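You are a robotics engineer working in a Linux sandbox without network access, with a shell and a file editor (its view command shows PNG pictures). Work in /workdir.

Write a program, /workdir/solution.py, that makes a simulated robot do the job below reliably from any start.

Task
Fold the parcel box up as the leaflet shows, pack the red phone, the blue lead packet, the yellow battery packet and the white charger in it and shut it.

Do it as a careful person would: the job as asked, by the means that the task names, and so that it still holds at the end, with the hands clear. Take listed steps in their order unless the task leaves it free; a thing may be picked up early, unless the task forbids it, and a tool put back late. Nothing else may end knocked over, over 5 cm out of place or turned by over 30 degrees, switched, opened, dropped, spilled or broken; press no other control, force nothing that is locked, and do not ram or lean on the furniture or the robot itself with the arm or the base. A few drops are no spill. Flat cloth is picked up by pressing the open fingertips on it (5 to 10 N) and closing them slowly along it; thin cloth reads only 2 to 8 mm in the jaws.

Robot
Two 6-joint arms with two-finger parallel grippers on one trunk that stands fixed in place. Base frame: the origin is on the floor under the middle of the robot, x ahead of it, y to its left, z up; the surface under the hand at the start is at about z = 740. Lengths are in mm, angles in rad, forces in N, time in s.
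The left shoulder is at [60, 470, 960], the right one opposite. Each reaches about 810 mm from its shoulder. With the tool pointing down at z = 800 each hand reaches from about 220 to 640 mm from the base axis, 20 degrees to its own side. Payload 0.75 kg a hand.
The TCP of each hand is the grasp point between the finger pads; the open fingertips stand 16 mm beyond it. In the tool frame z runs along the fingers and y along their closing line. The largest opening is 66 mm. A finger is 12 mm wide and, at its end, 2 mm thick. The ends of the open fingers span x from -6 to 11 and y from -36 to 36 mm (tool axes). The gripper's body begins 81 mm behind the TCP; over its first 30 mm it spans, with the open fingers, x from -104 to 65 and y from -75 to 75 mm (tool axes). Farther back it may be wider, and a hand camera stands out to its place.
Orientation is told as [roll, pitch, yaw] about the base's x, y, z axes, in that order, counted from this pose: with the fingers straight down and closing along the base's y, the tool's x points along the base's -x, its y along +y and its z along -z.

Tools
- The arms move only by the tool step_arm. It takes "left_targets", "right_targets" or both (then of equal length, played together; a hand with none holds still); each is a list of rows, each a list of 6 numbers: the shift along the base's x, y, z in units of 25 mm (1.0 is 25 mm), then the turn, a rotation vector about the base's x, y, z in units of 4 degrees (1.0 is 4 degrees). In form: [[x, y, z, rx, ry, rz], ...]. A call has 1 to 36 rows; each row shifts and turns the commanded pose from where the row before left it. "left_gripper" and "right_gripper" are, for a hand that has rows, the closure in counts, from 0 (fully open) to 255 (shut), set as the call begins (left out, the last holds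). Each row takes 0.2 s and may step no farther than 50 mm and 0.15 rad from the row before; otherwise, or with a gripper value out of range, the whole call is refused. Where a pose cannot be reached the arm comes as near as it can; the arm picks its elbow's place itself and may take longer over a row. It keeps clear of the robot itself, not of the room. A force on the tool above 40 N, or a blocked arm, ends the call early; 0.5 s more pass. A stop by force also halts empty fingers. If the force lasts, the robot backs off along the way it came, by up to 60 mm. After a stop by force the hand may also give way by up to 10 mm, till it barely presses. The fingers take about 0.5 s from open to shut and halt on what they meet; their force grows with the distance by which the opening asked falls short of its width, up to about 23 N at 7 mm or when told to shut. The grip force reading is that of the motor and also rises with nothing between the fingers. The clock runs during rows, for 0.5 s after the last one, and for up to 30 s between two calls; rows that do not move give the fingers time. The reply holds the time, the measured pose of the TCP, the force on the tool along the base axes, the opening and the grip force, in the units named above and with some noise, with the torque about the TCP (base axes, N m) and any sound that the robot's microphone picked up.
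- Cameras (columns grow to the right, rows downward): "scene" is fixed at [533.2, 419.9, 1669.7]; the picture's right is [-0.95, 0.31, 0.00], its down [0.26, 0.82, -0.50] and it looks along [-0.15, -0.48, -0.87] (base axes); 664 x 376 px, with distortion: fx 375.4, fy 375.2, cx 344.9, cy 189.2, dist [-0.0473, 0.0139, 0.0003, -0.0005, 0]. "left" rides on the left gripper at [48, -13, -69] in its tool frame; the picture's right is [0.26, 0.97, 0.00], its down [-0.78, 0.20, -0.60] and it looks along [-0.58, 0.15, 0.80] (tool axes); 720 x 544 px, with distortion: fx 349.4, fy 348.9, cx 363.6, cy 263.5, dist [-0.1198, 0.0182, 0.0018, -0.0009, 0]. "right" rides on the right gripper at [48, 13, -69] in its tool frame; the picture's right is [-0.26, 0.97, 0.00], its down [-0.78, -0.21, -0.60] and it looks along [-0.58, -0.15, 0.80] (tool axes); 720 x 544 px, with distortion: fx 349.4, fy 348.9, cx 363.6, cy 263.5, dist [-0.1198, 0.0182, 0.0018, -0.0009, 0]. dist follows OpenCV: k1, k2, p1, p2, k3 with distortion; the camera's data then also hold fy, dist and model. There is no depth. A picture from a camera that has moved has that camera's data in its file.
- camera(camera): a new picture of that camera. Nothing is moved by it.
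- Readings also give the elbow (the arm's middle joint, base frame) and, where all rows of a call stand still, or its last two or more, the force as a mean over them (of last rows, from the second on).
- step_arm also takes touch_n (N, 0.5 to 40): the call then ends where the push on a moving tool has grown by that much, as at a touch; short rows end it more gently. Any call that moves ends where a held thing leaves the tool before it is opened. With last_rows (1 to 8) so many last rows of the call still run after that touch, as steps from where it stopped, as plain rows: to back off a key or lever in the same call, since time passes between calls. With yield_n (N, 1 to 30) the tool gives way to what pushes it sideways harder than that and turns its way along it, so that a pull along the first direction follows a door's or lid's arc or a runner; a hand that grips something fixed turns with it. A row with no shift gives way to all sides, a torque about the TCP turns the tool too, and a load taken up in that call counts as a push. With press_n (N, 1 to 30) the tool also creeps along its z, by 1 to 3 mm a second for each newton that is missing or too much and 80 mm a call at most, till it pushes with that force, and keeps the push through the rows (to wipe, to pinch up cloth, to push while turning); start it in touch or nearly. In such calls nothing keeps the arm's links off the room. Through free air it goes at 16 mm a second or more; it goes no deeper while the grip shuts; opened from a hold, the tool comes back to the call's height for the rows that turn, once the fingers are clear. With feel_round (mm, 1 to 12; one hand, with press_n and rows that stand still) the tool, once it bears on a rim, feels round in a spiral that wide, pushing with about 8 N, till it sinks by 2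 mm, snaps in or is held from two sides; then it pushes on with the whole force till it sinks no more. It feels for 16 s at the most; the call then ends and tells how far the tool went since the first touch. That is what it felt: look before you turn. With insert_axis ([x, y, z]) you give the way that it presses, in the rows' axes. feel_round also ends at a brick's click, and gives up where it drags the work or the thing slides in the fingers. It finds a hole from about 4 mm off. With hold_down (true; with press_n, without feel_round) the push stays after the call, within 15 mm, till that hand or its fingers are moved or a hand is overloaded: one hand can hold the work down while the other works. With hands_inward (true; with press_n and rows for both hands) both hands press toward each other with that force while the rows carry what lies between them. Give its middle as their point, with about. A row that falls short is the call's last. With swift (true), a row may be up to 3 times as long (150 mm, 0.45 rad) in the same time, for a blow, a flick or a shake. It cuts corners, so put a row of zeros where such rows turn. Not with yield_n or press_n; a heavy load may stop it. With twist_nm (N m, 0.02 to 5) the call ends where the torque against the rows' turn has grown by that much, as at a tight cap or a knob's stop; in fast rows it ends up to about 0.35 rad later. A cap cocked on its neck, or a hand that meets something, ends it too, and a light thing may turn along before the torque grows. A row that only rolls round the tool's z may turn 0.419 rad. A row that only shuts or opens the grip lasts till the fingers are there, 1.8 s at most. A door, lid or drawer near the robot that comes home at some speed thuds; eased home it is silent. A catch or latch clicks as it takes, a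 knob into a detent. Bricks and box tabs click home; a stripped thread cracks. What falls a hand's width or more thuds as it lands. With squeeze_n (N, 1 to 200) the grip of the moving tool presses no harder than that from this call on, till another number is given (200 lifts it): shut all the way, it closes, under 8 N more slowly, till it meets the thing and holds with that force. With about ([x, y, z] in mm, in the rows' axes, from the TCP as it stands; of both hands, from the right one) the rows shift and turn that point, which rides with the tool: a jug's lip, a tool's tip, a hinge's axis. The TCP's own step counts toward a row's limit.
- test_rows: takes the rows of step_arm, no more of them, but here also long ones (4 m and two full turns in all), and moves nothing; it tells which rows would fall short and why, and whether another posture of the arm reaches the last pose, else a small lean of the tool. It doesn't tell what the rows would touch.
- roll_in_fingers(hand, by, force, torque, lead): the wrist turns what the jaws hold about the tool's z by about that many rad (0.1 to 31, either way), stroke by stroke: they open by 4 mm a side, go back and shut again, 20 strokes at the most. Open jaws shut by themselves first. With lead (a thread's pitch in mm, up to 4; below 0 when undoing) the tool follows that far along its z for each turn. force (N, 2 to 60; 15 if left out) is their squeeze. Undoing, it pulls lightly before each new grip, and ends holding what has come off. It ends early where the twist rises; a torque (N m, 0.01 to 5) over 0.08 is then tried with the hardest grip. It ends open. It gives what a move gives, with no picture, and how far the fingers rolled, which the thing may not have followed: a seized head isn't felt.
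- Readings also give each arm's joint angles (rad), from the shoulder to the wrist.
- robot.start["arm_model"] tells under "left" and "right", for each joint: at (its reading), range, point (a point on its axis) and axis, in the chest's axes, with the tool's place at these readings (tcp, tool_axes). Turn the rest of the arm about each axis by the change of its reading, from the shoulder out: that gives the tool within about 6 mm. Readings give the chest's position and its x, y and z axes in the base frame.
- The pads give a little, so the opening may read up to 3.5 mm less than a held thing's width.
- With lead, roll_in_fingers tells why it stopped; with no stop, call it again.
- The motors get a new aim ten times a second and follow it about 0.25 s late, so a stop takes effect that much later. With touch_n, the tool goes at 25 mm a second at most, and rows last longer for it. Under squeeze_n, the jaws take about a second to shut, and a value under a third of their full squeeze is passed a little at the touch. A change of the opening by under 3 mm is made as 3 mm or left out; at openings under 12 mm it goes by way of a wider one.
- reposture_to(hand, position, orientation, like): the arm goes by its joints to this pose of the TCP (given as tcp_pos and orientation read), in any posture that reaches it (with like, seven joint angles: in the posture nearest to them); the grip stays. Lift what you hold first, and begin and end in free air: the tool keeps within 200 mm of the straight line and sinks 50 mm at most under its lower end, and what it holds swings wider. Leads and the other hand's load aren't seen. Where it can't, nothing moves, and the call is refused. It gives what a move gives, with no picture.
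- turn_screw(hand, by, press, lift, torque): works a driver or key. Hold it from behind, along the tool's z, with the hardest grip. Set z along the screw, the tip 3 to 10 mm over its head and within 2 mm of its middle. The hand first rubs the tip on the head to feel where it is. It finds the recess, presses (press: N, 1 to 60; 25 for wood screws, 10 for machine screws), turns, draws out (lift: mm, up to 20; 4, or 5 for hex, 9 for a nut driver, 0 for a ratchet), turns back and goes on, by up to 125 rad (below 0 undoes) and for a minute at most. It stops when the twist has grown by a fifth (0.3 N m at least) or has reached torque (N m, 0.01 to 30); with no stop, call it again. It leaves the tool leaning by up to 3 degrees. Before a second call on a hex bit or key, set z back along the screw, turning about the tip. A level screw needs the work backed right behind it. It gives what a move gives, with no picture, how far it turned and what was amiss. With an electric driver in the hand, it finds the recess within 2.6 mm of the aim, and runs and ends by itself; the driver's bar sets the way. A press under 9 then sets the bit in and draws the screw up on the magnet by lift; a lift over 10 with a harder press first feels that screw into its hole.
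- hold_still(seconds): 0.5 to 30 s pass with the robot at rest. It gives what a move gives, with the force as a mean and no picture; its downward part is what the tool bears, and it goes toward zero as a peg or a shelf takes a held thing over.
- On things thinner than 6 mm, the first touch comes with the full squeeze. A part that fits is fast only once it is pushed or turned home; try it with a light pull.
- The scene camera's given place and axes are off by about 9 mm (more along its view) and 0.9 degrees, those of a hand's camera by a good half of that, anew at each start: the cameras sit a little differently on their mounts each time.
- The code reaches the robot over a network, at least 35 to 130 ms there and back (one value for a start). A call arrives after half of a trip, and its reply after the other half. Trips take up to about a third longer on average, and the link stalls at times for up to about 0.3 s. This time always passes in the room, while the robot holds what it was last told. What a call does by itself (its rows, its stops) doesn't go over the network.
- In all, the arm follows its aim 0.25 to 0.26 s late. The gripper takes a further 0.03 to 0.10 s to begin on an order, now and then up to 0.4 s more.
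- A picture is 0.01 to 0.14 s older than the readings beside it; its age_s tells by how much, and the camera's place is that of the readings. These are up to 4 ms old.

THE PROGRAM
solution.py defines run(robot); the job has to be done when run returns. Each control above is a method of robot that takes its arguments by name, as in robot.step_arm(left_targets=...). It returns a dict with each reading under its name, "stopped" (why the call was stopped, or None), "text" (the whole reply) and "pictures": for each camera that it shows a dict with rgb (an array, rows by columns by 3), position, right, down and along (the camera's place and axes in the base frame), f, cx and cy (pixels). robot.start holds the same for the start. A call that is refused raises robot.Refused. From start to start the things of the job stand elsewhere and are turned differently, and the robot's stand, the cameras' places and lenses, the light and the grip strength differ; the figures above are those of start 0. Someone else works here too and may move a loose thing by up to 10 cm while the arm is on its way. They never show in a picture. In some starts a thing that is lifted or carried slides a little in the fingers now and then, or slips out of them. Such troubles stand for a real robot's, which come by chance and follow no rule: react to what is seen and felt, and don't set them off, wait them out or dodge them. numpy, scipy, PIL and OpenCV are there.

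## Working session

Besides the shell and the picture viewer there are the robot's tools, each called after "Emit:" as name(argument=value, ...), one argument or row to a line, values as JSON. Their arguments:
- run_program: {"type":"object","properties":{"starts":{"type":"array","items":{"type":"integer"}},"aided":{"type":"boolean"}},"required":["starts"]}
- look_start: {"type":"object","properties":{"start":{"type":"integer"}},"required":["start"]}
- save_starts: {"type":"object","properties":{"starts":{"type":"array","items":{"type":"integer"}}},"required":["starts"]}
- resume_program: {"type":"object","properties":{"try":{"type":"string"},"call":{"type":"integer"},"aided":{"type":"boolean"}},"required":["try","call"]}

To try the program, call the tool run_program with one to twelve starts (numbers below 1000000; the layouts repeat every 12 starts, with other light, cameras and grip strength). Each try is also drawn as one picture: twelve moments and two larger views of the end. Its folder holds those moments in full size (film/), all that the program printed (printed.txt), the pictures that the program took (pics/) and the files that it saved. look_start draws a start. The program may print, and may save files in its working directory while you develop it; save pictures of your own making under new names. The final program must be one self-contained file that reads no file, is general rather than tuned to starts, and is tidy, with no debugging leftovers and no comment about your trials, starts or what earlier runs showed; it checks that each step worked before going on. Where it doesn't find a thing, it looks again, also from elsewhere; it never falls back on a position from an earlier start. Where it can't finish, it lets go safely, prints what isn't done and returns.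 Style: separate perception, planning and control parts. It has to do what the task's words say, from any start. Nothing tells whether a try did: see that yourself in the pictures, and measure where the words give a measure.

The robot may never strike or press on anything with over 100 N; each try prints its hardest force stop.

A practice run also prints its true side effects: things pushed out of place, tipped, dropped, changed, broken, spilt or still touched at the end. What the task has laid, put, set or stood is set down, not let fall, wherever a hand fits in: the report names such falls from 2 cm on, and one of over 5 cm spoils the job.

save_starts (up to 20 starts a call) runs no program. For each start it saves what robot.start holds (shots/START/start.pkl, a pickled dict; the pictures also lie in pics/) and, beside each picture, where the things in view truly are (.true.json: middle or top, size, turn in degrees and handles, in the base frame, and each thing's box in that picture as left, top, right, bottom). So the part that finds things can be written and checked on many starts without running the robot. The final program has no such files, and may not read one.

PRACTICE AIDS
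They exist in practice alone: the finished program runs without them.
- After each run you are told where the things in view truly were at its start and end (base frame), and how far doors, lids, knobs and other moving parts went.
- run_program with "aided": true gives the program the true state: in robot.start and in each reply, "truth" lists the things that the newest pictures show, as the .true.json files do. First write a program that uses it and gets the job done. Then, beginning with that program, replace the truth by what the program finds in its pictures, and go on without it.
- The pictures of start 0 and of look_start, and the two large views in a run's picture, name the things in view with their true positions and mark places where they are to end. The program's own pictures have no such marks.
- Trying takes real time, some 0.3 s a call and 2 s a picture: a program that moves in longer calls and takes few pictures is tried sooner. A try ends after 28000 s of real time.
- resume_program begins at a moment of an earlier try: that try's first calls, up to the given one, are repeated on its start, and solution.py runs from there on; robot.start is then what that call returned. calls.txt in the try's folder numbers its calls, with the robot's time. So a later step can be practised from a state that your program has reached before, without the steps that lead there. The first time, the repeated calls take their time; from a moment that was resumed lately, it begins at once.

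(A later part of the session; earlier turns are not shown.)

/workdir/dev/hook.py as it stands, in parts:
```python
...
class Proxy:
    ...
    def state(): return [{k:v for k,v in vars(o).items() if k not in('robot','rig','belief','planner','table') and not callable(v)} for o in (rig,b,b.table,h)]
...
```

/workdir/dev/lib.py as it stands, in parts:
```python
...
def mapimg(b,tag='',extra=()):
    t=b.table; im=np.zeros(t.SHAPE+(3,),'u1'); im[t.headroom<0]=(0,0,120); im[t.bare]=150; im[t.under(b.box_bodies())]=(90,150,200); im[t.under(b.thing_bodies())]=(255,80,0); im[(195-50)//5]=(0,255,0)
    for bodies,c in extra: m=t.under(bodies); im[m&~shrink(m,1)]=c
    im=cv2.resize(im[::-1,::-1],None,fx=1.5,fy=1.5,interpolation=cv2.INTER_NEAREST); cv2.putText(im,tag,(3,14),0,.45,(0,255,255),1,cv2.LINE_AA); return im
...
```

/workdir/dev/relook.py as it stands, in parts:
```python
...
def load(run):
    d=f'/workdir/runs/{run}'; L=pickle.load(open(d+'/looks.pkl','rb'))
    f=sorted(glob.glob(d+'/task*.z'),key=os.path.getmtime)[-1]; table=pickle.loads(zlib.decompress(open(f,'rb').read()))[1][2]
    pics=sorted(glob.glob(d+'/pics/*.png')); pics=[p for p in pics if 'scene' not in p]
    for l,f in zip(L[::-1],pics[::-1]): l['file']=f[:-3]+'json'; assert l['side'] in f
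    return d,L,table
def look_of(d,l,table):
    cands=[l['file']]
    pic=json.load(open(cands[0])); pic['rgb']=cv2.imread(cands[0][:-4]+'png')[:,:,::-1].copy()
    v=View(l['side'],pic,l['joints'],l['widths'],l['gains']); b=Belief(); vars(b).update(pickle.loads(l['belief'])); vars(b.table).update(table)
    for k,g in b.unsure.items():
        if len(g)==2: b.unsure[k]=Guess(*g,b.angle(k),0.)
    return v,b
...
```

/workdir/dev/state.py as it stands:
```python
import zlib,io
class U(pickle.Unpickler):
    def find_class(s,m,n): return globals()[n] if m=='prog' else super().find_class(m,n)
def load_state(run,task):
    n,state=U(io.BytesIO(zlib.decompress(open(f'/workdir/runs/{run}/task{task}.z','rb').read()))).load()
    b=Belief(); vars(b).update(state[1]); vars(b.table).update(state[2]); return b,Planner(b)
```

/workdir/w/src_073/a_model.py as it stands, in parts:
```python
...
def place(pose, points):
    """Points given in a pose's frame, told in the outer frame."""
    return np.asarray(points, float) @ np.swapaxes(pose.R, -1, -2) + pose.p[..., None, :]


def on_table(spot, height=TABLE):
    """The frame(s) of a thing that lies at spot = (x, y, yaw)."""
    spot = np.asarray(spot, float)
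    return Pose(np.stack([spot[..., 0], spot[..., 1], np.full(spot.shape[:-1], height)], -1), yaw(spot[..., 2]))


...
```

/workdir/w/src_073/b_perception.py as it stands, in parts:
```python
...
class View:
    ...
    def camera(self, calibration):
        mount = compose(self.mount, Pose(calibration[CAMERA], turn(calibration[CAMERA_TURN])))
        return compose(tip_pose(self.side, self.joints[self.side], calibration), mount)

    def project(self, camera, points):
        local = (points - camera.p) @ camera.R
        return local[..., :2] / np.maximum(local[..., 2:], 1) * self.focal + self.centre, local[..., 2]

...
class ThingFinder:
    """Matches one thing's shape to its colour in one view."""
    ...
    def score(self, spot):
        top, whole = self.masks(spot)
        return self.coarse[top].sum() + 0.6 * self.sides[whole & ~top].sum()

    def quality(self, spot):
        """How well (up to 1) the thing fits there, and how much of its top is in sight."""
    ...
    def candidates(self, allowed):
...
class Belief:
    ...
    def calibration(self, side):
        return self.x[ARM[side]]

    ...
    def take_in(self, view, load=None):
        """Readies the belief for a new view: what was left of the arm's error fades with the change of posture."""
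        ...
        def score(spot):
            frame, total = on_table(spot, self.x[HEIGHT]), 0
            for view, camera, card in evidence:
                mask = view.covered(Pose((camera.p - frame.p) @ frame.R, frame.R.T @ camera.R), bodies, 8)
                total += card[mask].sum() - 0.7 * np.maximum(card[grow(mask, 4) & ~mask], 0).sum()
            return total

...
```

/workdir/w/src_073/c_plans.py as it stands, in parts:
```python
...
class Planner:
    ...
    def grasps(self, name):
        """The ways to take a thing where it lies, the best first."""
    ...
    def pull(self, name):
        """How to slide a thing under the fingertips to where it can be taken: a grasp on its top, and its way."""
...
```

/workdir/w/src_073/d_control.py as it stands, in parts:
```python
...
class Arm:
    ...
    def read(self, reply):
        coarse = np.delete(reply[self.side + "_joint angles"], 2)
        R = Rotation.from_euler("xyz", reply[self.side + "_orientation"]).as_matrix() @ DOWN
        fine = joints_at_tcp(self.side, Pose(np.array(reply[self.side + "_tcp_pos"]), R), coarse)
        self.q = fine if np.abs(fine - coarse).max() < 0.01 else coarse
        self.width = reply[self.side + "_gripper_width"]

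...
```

```bash
cd /workdir && cat > dev/t1.py <<'EOF'
exec(open('/workdir/dev/lib.py').read()); exec(open('/workdir/dev/state.py').read())
b,p=load_state('074_start24',7)
print(b.spot,b.things)
for s in ((639,120,111),(619,112,111),(630,116,100),(639,120,125)):
    b.things['red phone']=np.array(s,float); t=time.time()
    g=p.grasps('red phone'); pl=p.pull('red phone')
    print(s,len(g),pl and (pl[0],pl[1][-1]),time.time()-t)
mapimg(b) if 0 else None
EOF
python dev/t1.py; grep -n "def mapimg" -A22 dev/lib.py; grep -n "red phone" runs/074_start24/log.txt | head -20; cat runs/073_start24/printed.txt
```

```text
33:def mapimg(b,tag='',extra=()):
34-    t=b.table; im=np.zeros(t.SHAPE+(3,),'u1'); im[t.headroom<0]=(0,0,120); im[t.bare]=150; im[t.under(b.box_bodies())]=(90,150,200); im[t.under(b.thing_bodies())]=(255,80,0); im[(195-50)//5]=(0,255,0)
35-    for bodies,c in extra: m=t.under(bodies); im[m&~shrink(m,1)]=c
36-    im=cv2.resize(im[::-1,::-1],None,fx=1.5,fy=1.5,interpolation=cv2.INTER_NEAREST); cv2.putText(im,tag,(3,14),0,.45,(0,255,255),1,cv2.LINE_AA); return im
37-def picview(path,gains=None):
38-    """a View from a saved picture and its json (joints guessed from the camera's place)"""
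39-    import json
40-    d=json.load(open(path[:-4]+'.json')); d['rgb']=cv2.imread(path)[...,::-1].copy(); side='left' if 'left' in path.split('/')[-1] else 'right'
41-    st=pickle.load(open('/workdir/shots/0/start.pkl','rb')); m=startview(st,side).mount
42-    R=turn(turn_vector(np.array([d['right'],d['down'],d['along']],float).T))@m.R.T
43-    q={side:joints_for(side,Pose(np.array(d['position'])-R@m.p,R)),OTHER[side]:PARK}
44-    return View(side,d,q,dict.fromkeys(SIDES,66.),grey_balance(d['rgb'],gains))
2:#14 find_on_table ('red phone', True, array([635., 120., 116.]), None, ([639.0, 120.0, 748.0], 115.0, 0))
7:#16 find_on_table ('red phone', True, array([620., 114., 114.]), None, ([639.0, 120.0, 748.0], 115.0, 0))
11:#21 TROUBLE no hand can take the red phone
16:#27 TROUBLE no hand can take the red phone
18:#28 TROUBLE no hand can take the red phone
20:#29 TROUBLE no hand can take the red phone
22:#30 TROUBLE no hand can take the red phone
Trying again: no hand can take the red phone.
Trying again: no hand can take the red phone.
Trying again: no hand can take the red phone.
Trying again: no hand can take the red phone.
Trying again: no hand can take the red phone.
Giving up: could not fold up the right side. Not done: fold up the right side; fold up the left side; turn in the right back ear; turn in the left back ear; turn in the right front ear; turn in the left front ear; crease the inner wall; raise the front wall; lock the front wall; raise the back wall; pack the things; fold in the right wing; fold in the left wing; crease the tuck flap; shut the lid.Traceback (most recent call last):
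  File "/workdir/dev/t1.py", line 2, in <module>
    b,p=load_state('074_start24',7)
        ~~~~~~~~~~^^^^^^^^^^^^^^^^^
  File "<string>", line 5, in load_state
FileNotFoundError: [Errno 2] No such file or directory: '/workdir/runs/074_start24/task7.z'
```

```bash
cd /workdir && ls runs/074_start24 | tr '\n' ' '; cat > dev/t1.py <<'EOF'
exec(open('/workdir/dev/lib.py').read()); exec(open('/workdir/dev/state.py').read())
b,p=load_state('074_start24',1)
print(b.spot,b.things)
cv2.imwrite('w/a.png',cv2.resize(mapimg(b),None,fx=2,fy=2,interpolation=cv2.INTER_NEAREST))
for s in ((639,120,115),(619,112,111),(630,116,100),(639,120,125)):
    b.things['red phone']=np.array(s,float); t=time.time()
    g=p.grasps('red phone'); pl=p.pull('red phone')
    print(s,len(g),pl and (pl[0],pl[1][-1]),time.time()-t)
EOF
python dev/t1.py; sed -n 1,16p runs/074_start24/log.txt
```

```text
calls.txt film film.png log.txt looks.pkl pics printed.txt solution.py task0.z task1.z task2.z texts.txt [ 300.9 -149.   114.9] {'red phone': array([635.3, 119.8, 115.5]), 'blue lead packet': array([553.9, 200.2,  30. ]), 'yellow battery packet': array([ 607.6, -123.7,  152. ]), 'white charger': array([527.3,  48.4,  28.5])}
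(639, 120, 115) 0 (Grasp(side='left', azimuth=240, lean=35, spin=0), array([614.3,  95.3,  85. ])) 0.9173390865325928
(619, 112, 111) 0 () 0.5876281261444092
(630, 116, 100) 0 (Grasp(side='left', azimuth=260, lean=35, spin=0), array([599.7,  98.5,  70. ])) 0.3694040775299072
(639, 120, 125) 0 (Grasp(side='left', azimuth=240, lean=35, spin=0), array([605.2, 110.9,  95. ])) 0.35819530487060547
== 0 find the box and the things #0 t0
#14 find_on_table ('red phone', True, array([635., 120., 116.]), None, ([639.0, 120.0, 748.0], 115.0, 0))
#14 find_on_table ('blue lead packet', True, array([554., 200.,  30.]), None, ([553.0, 205.0, 750.0], 30.0, 0))
#14 find_on_table ('yellow battery packet', True, array([ 608., -124.,  152.]), None, ([612.0, -126.0, 748.0], -28.0, 0))
#14 find_on_table ('white charger', True, array([527.,  48.,  28.]), None, ([531.0, 45.0, 752.0], -153.0, 0))
== 1 fold up the right side #14 t47
#16 find_on_table ('red phone', True, array([620., 114., 114.]), None, ([639.0, 120.0, 748.0], 115.0, 0))
#17   l [ 101. -404.   31.] e[ 1.  1. -0.] F[11.  6.  3.] ff[0. 0. 0.] w22 g0
#18   l [ 101. -407.   23.] e[-0. -1.  1.] F[-4. -2. 14.] ff[  0.   0. -10.] w22 g0
#21   l [ 132. -367.   96.] e[-1. -0.  1.] F[-9. -5. -3.] ff[0. 0. 0.] w22 g0
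#21 TROUBLE no hand can take the red phone
#22 look l BAD d[-2.  2. -0.] 
#24 look l ok d[-2.  3. -0.] 
#25 look l ok d[-2.  4. -0.] 
#27 look l ok d[-2.  3. -0.] rs=0(3)
#27 TROUBLE no hand can take the red phone
```

View /workdir/w/a.png

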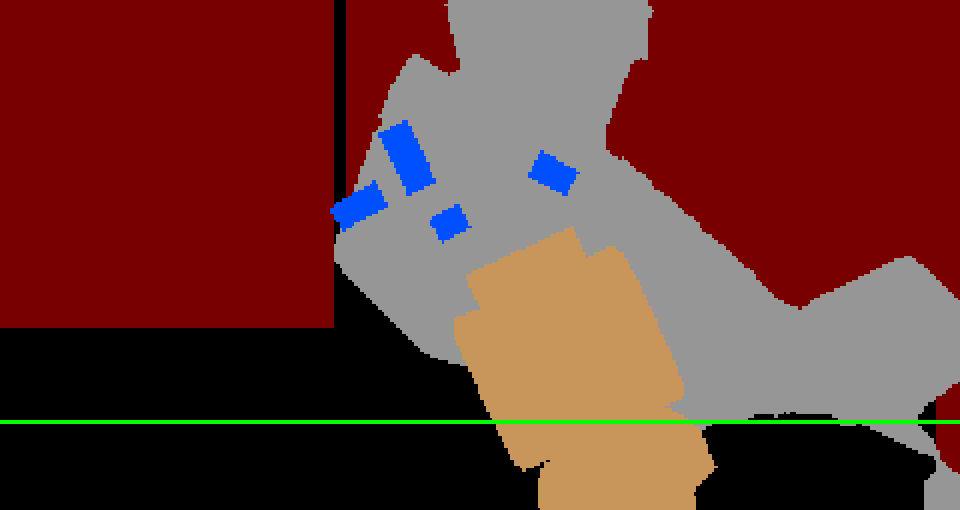

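```bash
cd /workdir && cat > dev/t2.py <<'EOF'
exec(open('/workdir/dev/relook.py').read().split("if __name__")[0])
ims=[]
for run,n,name in (('074_start24',16,'red phone'),('074_start29',171,'red phone'),('074_start34',147,'red phone')):
    d,L,table=load(run); l=[l for l in L if l['n']==n][0]; v,b=look_of(d,l,table); b.take_in(v); t=l['truth'].get(name)
    cam=v.camera(b.calibration(v.side)); f=ThingFinder(name,v,cam,b.x[HEIGHT]); im=cv2.imread(l['file'][:-4]+'png')
    ev=(np.dstack([f.evidence<0,f.evidence>0,f.evidence==0])*120).astype('u1')
    cands=list(f.candidates(lambda p:True)); print(run,b.things[name],t and (t['centre'],t['yaw']),[(c.round(),np.round(f.quality(c),2),f.score(c)) for c in cands],f.score(b.things[name]))
    for c,col in [(b.things[name],(255,255,255))]+[(c,(0,255,255)) for c in cands]:
        uv=v.project(cam,place(on_table(c,b.x[HEIGHT]),THING_TOPS[name].corners))[0]
        for i in (im,ev): cv2.polylines(i,[cv2.convexHull(uv.astype('i4'))],1,col,1)
    ims+= [im,ev]
cv2.imwrite('w/a.png',cv2.resize(np.hstack([np.vstack(ims[k:k+2]) for k in (0,2,4)]),None,fx=.6,fy=.6,interpolation=cv2.INTER_AREA))
EOF
python dev/t2.py
```

```text
074_start24 [635.3 119.8 115.5] ([639.0, 120.0, 748.0], 115.0) [(array([620., 114., 114.]), array([0.7, 0.8]), np.float64(5212.35))] 5448.7
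074_start29 [301.7 155.4  80. ] ([316.0, 163.0, 748.0], -101.0) [(array([321., 161.,  80.]), array([1., 1.]), np.float64(5898.5))] 2059.25
074_start34 [376.2 123.   84. ] ([302.0, 180.0, 748.0], -92.0) [(array([303., 177.,  88.]), array([1. , 0.4]), np.float64(4634.25))] -7286.85Traceback (most recent call last):
  File "/workdir/dev/t2.py", line 12, in <module>
    cv2.imwrite('w/a.png',cv2.resize(np.hstack([np.vstack(ims[k:k+2]) for k in (0,2,4)]),None,fx=.6,fy=.6,interpolation=cv2.INTER_AREA))
                                                ~~~~~~~~~^^^^^^^^^^^^
    return _nx.concatenate(arrs, 0, dtype=dtype, casting=casting)
           ~~~~~~~~~~~~~~~^^^^^^^^^^^^^^^^^^^^^^^^^^^^^^^^^^^^^^^
ValueError: all the input array dimensions except for the concatenation axis must match exactly, but along dimension 1, the array at index 0 has size 720 and the array at index 1 has size 820
```

View /workdir/w/a.png

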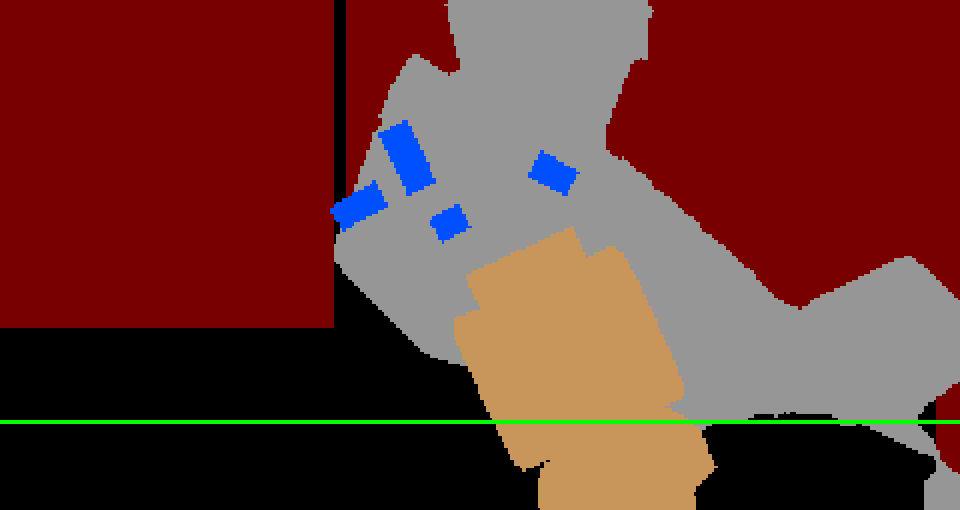

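```bash
cd /workdir && sed -i "s/im=cv2.imread(l\['file'\]\[:-4\]+'png')/im=np.ascontiguousarray(np.dstack([np.clip(np.exp(v.light)\/3*k,0,255) for k in (1-v.warm,1+v.green,1+v.warm)]).astype('u1'))/" dev/t2.py && python dev/t2.py >/dev/null; sed -n 1,75p src/b_perception.py
```

```text
# ======================================================================================
# Perception
# ======================================================================================

ARM = {"left": slice(0, 26), "right": slice(26, 52)}
SPOT, HEIGHT = slice(52, 55), 55
HINGE = {name: 56 + k for k, name in enumerate(HINGES)}
STATE_SIZE = 56 + len(HINGES)


def sample(image, uv):
    return ndimage.map_coordinates(image, [uv[..., 1], uv[..., 0]], order=1, mode="nearest")


def disc(radius):
    return cv2.getStructuringElement(cv2.MORPH_ELLIPSE, (2 * radius + 1, 2 * radius + 1))


def grow(mask, radius):
    return cv2.dilate(mask.astype(np.uint8), disc(radius)) > 0


def shrink(mask, radius):
    return cv2.erode(mask.astype(np.uint8), disc(radius)) > 0


def grey_balance(rgb, gains=None):
    """Channel gains that make the table, the commonest near-grey in a picture, neutral."""
    pixels = cv2.blur(rgb, (5, 5))[::5, ::5].reshape(-1, 3).astype(float) + 1
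    pixels = pixels[(pixels.mean(1) > 60) & (pixels.max(1) < 245)]
    tint = np.log(pixels[:, [0, 2]] / pixels[:, [1]])
    if gains is None:
        counts, xs, ys = np.histogram2d(*tint.T, bins=25, range=[[-0.15, 0.2], [-0.2, 0.15]])
        i, j = np.unravel_index(ndimage.gaussian_filter(counts, 1).argmax(), counts.shape)
        centre = np.array([xs[i], ys[j]])
    else:
        centre = -np.log(gains[[0, 2]])
    for _ in range(3):
        near = np.linalg.norm(tint - centre, axis=1) < 0.04
        if near.mean() > 0.1:
            centre = tint[near].mean(0)
    return np.exp(-np.array([centre[0], 0, centre[1]]))


class View:
    """A hand camera's picture, free of distortion and colour cast, with the posture it was taken in."""

    BORDER = 50

    def __init__(self, side, picture, joints, widths, gains):
        self.side, self.joints, self.widths = side, joints, widths
        axes = np.array([picture["right"], picture["down"], picture["along"]], float).T
        tip = tip_pose(side, joints[side])
        self.mount = Pose(tip.R.T @ (np.array(picture["position"]) - tip.p), tip.R.T @ turn(turn_vector(axes)))
        self.focal = np.array([picture["f"], picture.get("fy", picture["f"])])
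        self.centre = np.array([picture["cx"], picture["cy"]]) + self.BORDER
        self.shape = tuple(n + 2 * self.BORDER for n in picture["rgb"].shape[:2])
        lens = [np.array([[self.focal[0], 0, self.centre[0] - b], [0, self.focal[1], self.centre[1] - b], [0, 0, 1]])
                for b in (self.BORDER, 0)]
        maps = cv2.initUndistortRectifyMap(lens[0], np.array(picture.get("dist", [0.0] * 5)), None, lens[1],
                                           self.shape[::-1], cv2.CV_32FC1)
        rgb = cv2.remap(picture["rgb"].astype("f4"), *maps, cv2.INTER_LINEAR, borderMode=cv2.BORDER_REPLICATE)
        self.framed = cv2.remap(np.ones(picture["rgb"].shape[:2], np.uint8), *maps, cv2.INTER_NEAREST) > 0
        red, green, blue = np.moveaxis(cv2.GaussianBlur(rgb, (0, 0), 0.8) * gains.astype("f4"), 2, 0)
        total = red + green + blue + 12
        self.light = np.log(total)
        self.warm = (red - blue) / total
        self.green = (green - (red + blue) / 2) / total
        self.hidden = ~self.framed

    def camera(self, calibration):
        mount = compose(self.mount, Pose(calibration[CAMERA], turn(calibration[CAMERA_TURN])))
        return compose(tip_pose(self.side, self.joints[self.side], calibration), mount)
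```

View /workdir/w/a.png

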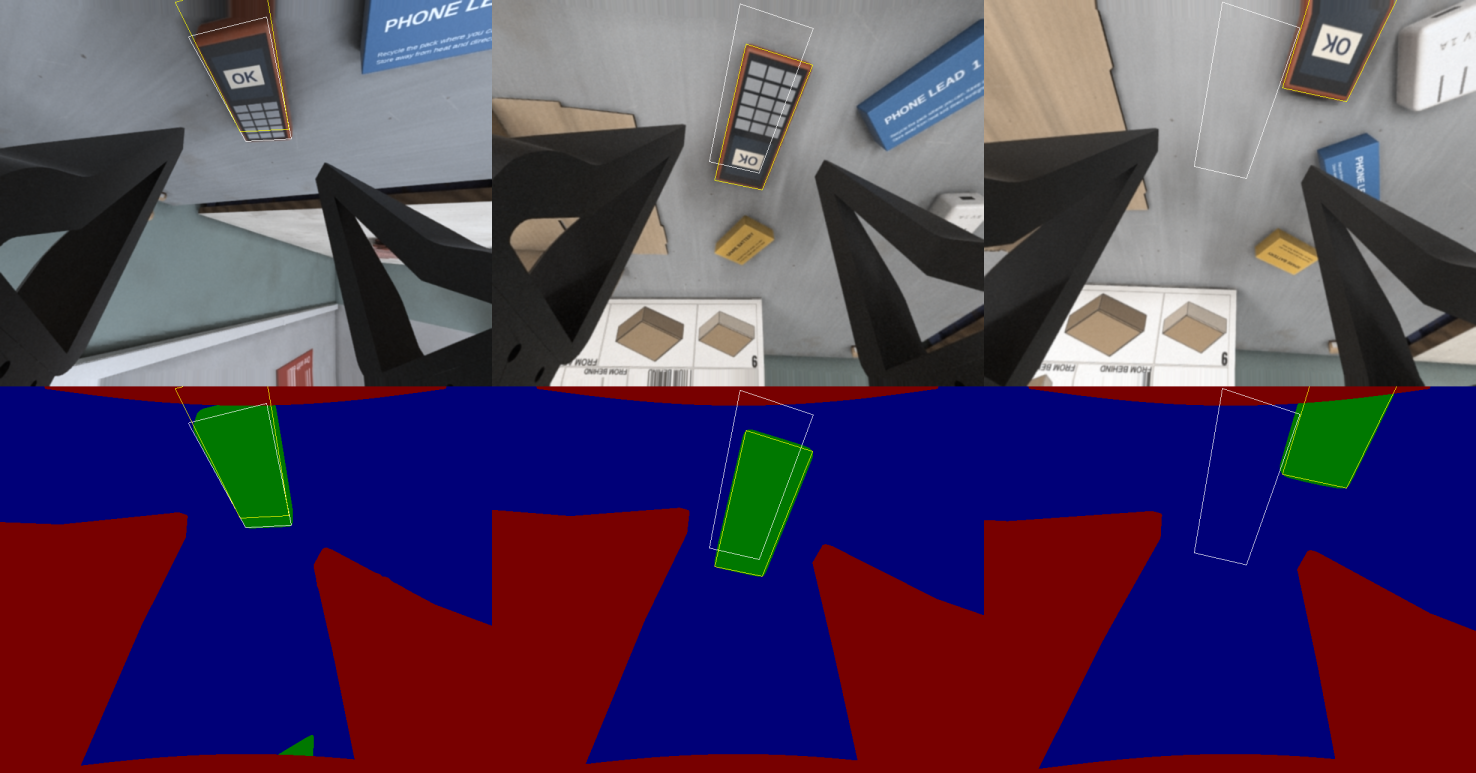

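```bash
cd /workdir && grep -n "yield Look" -A2 src/c_moves.py | cut -c1-150; grep -n "find_on_table\|find_in_box\|grasp_opening" src/*.py dev/*.py | cut -c1-140; cat dev/ed.py; grep -n "FINGER_ENDS\b" -B1 -A4 src/a_model.py | head -30
```

```text
123:        yield Look(side, [hinge])
124-    if angles[hinge] < 7:
125-        raise Trouble(f"the {hinge} does not come up")
--
167:    yield Look(plane.side, [name])
168-
169-
--
183:    yield Look(side, [name])
184-    if angles[name] < 50:
185-        yield Approach(side, behind_ear(angles[name], 14, 85), OPEN)
--
196:    yield Look(side, [side_name(sx), name])
197-
198-
--
214:    yield Look(side, ["inner wall"])
215-
216-
--
240:    yield Look(side, ["front wall", "inner wall"])
241-
242-
--
316:    yield Look(side, ["front wall", "wall top", "inner wall"])
317-
318-
--
347:    yield Look(side, ["back wall", "lid"])
348-
349-
--
355:    yield Look(plane.side, [name])
356-
357-
--
378:    yield Look(side, ["flap"])
379-
380-
--
403:    yield Look(side, ["back wall", "lid"])
404-
405-
--
421:    yield Look(side, ["back wall", "lid"])
422-
423-
--
463:    yield Look(side, ["lid"])
464-    for bent in (128, 134, 140):
465-        if angles["lid"] > 76:
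--
467:        yield Look(side, ["flap"])
468-        yield Approach(side, astride(angles["lid"], angles["flap"], 28, 42, 40)[0], OPEN)
469-        lid, flap = angles["lid"], angles["flap"]
--
481:        yield Look(side, ["lid"])
482-    if angles["lid"] <= 76:
483-        raise Trouble("the flap does not go into the box")
--
495:    yield Look(backer, ["back wall", "lid"])
496-    if angles["back wall"] + angles["lid"] < 10:
497-        yield from lift_lid(angles, back)
--
502:        yield Look(backer, ["back wall", "lid"])
503-    if 8 < angles["back wall"] + angles["lid"] < 32:
504-        yield from scoop_lid(angles, back)
--
517:    yield Look(side, ["back wall", "lid"])
518-
519-
src/b_perception.py:677:    def find_on_table(self, name, views):
src/b_perception.py:691:    def find_in_box(self, name, views):
src/c_moves.py:538:def grasp_opening(name):
src/c_plans.py:303:                hands = [hand_bodies(carried(self.frames(spots[0]), aim), grasp_opening(name)) for aim in aims[::2]]
src/d_control.py:397:        if not self.belief.find_on_table(name, [view]):
src/d_control.py:416:        self.follow(side, [carried(frame, backed(aim, 34))], grasp_opening(name), pace=14, free=True)
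src/e_job.py:41:            self.belief.find_on_table(name, views)
src/e_job.py:53:            if self.belief.find_in_box(name, [view]) or self.belief.find_on_table(name, [view]):
src/e_job.py:136:        if not self.belief.find_in_box(name, [self.hands.observe(side)[0]]):
dev/dry2.py:24:    b.find_on_table=fot; b.find_in_box=fib; out=[]
dev/hook.py:60:    traced(b,'find_on_table',thing); traced(b,'find_in_box',thing)
def edit(p,*pairs):
    p='/workdir/src/'+p; s=open(p).read()
    for a,b in pairs:
        assert s.count(a)==1,(p,a,s.count(a))
        s=s.replace(a,b)
    open(p,'w').write(s)
def between(p,a,b,new):
    p='/workdir/src/'+p; s=open(p).read(); i=s.index(a); j=s.index(b,i+1); open(p,'w').write(s[:i]+new+s[j:])
212-
213:FINGER_ENDS = {sign: finger(sign, FINGER_SECTIONS[:2], 3.0) for sign in (-1, 1)}
214-FINGER_ROOTS = {sign: finger(sign, FINGER_SECTIONS[1:]) for sign in (-1, 1)}
215-
216-
217-def finger_pose(tip, sign, width):
--
222-    """The hand as (solid, pose) pairs, fingers first."""
223:    fingers = [(part[sign], finger_pose(tip, sign, width)) for sign in (-1, 1) for part in (FINGER_ENDS, FINGER_ROOTS)]
224-    return fingers + [(solid, tip) for solid in HAND_BODY]
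225-
226-
227-# ---- the box (flat, in the box frame) ----
```

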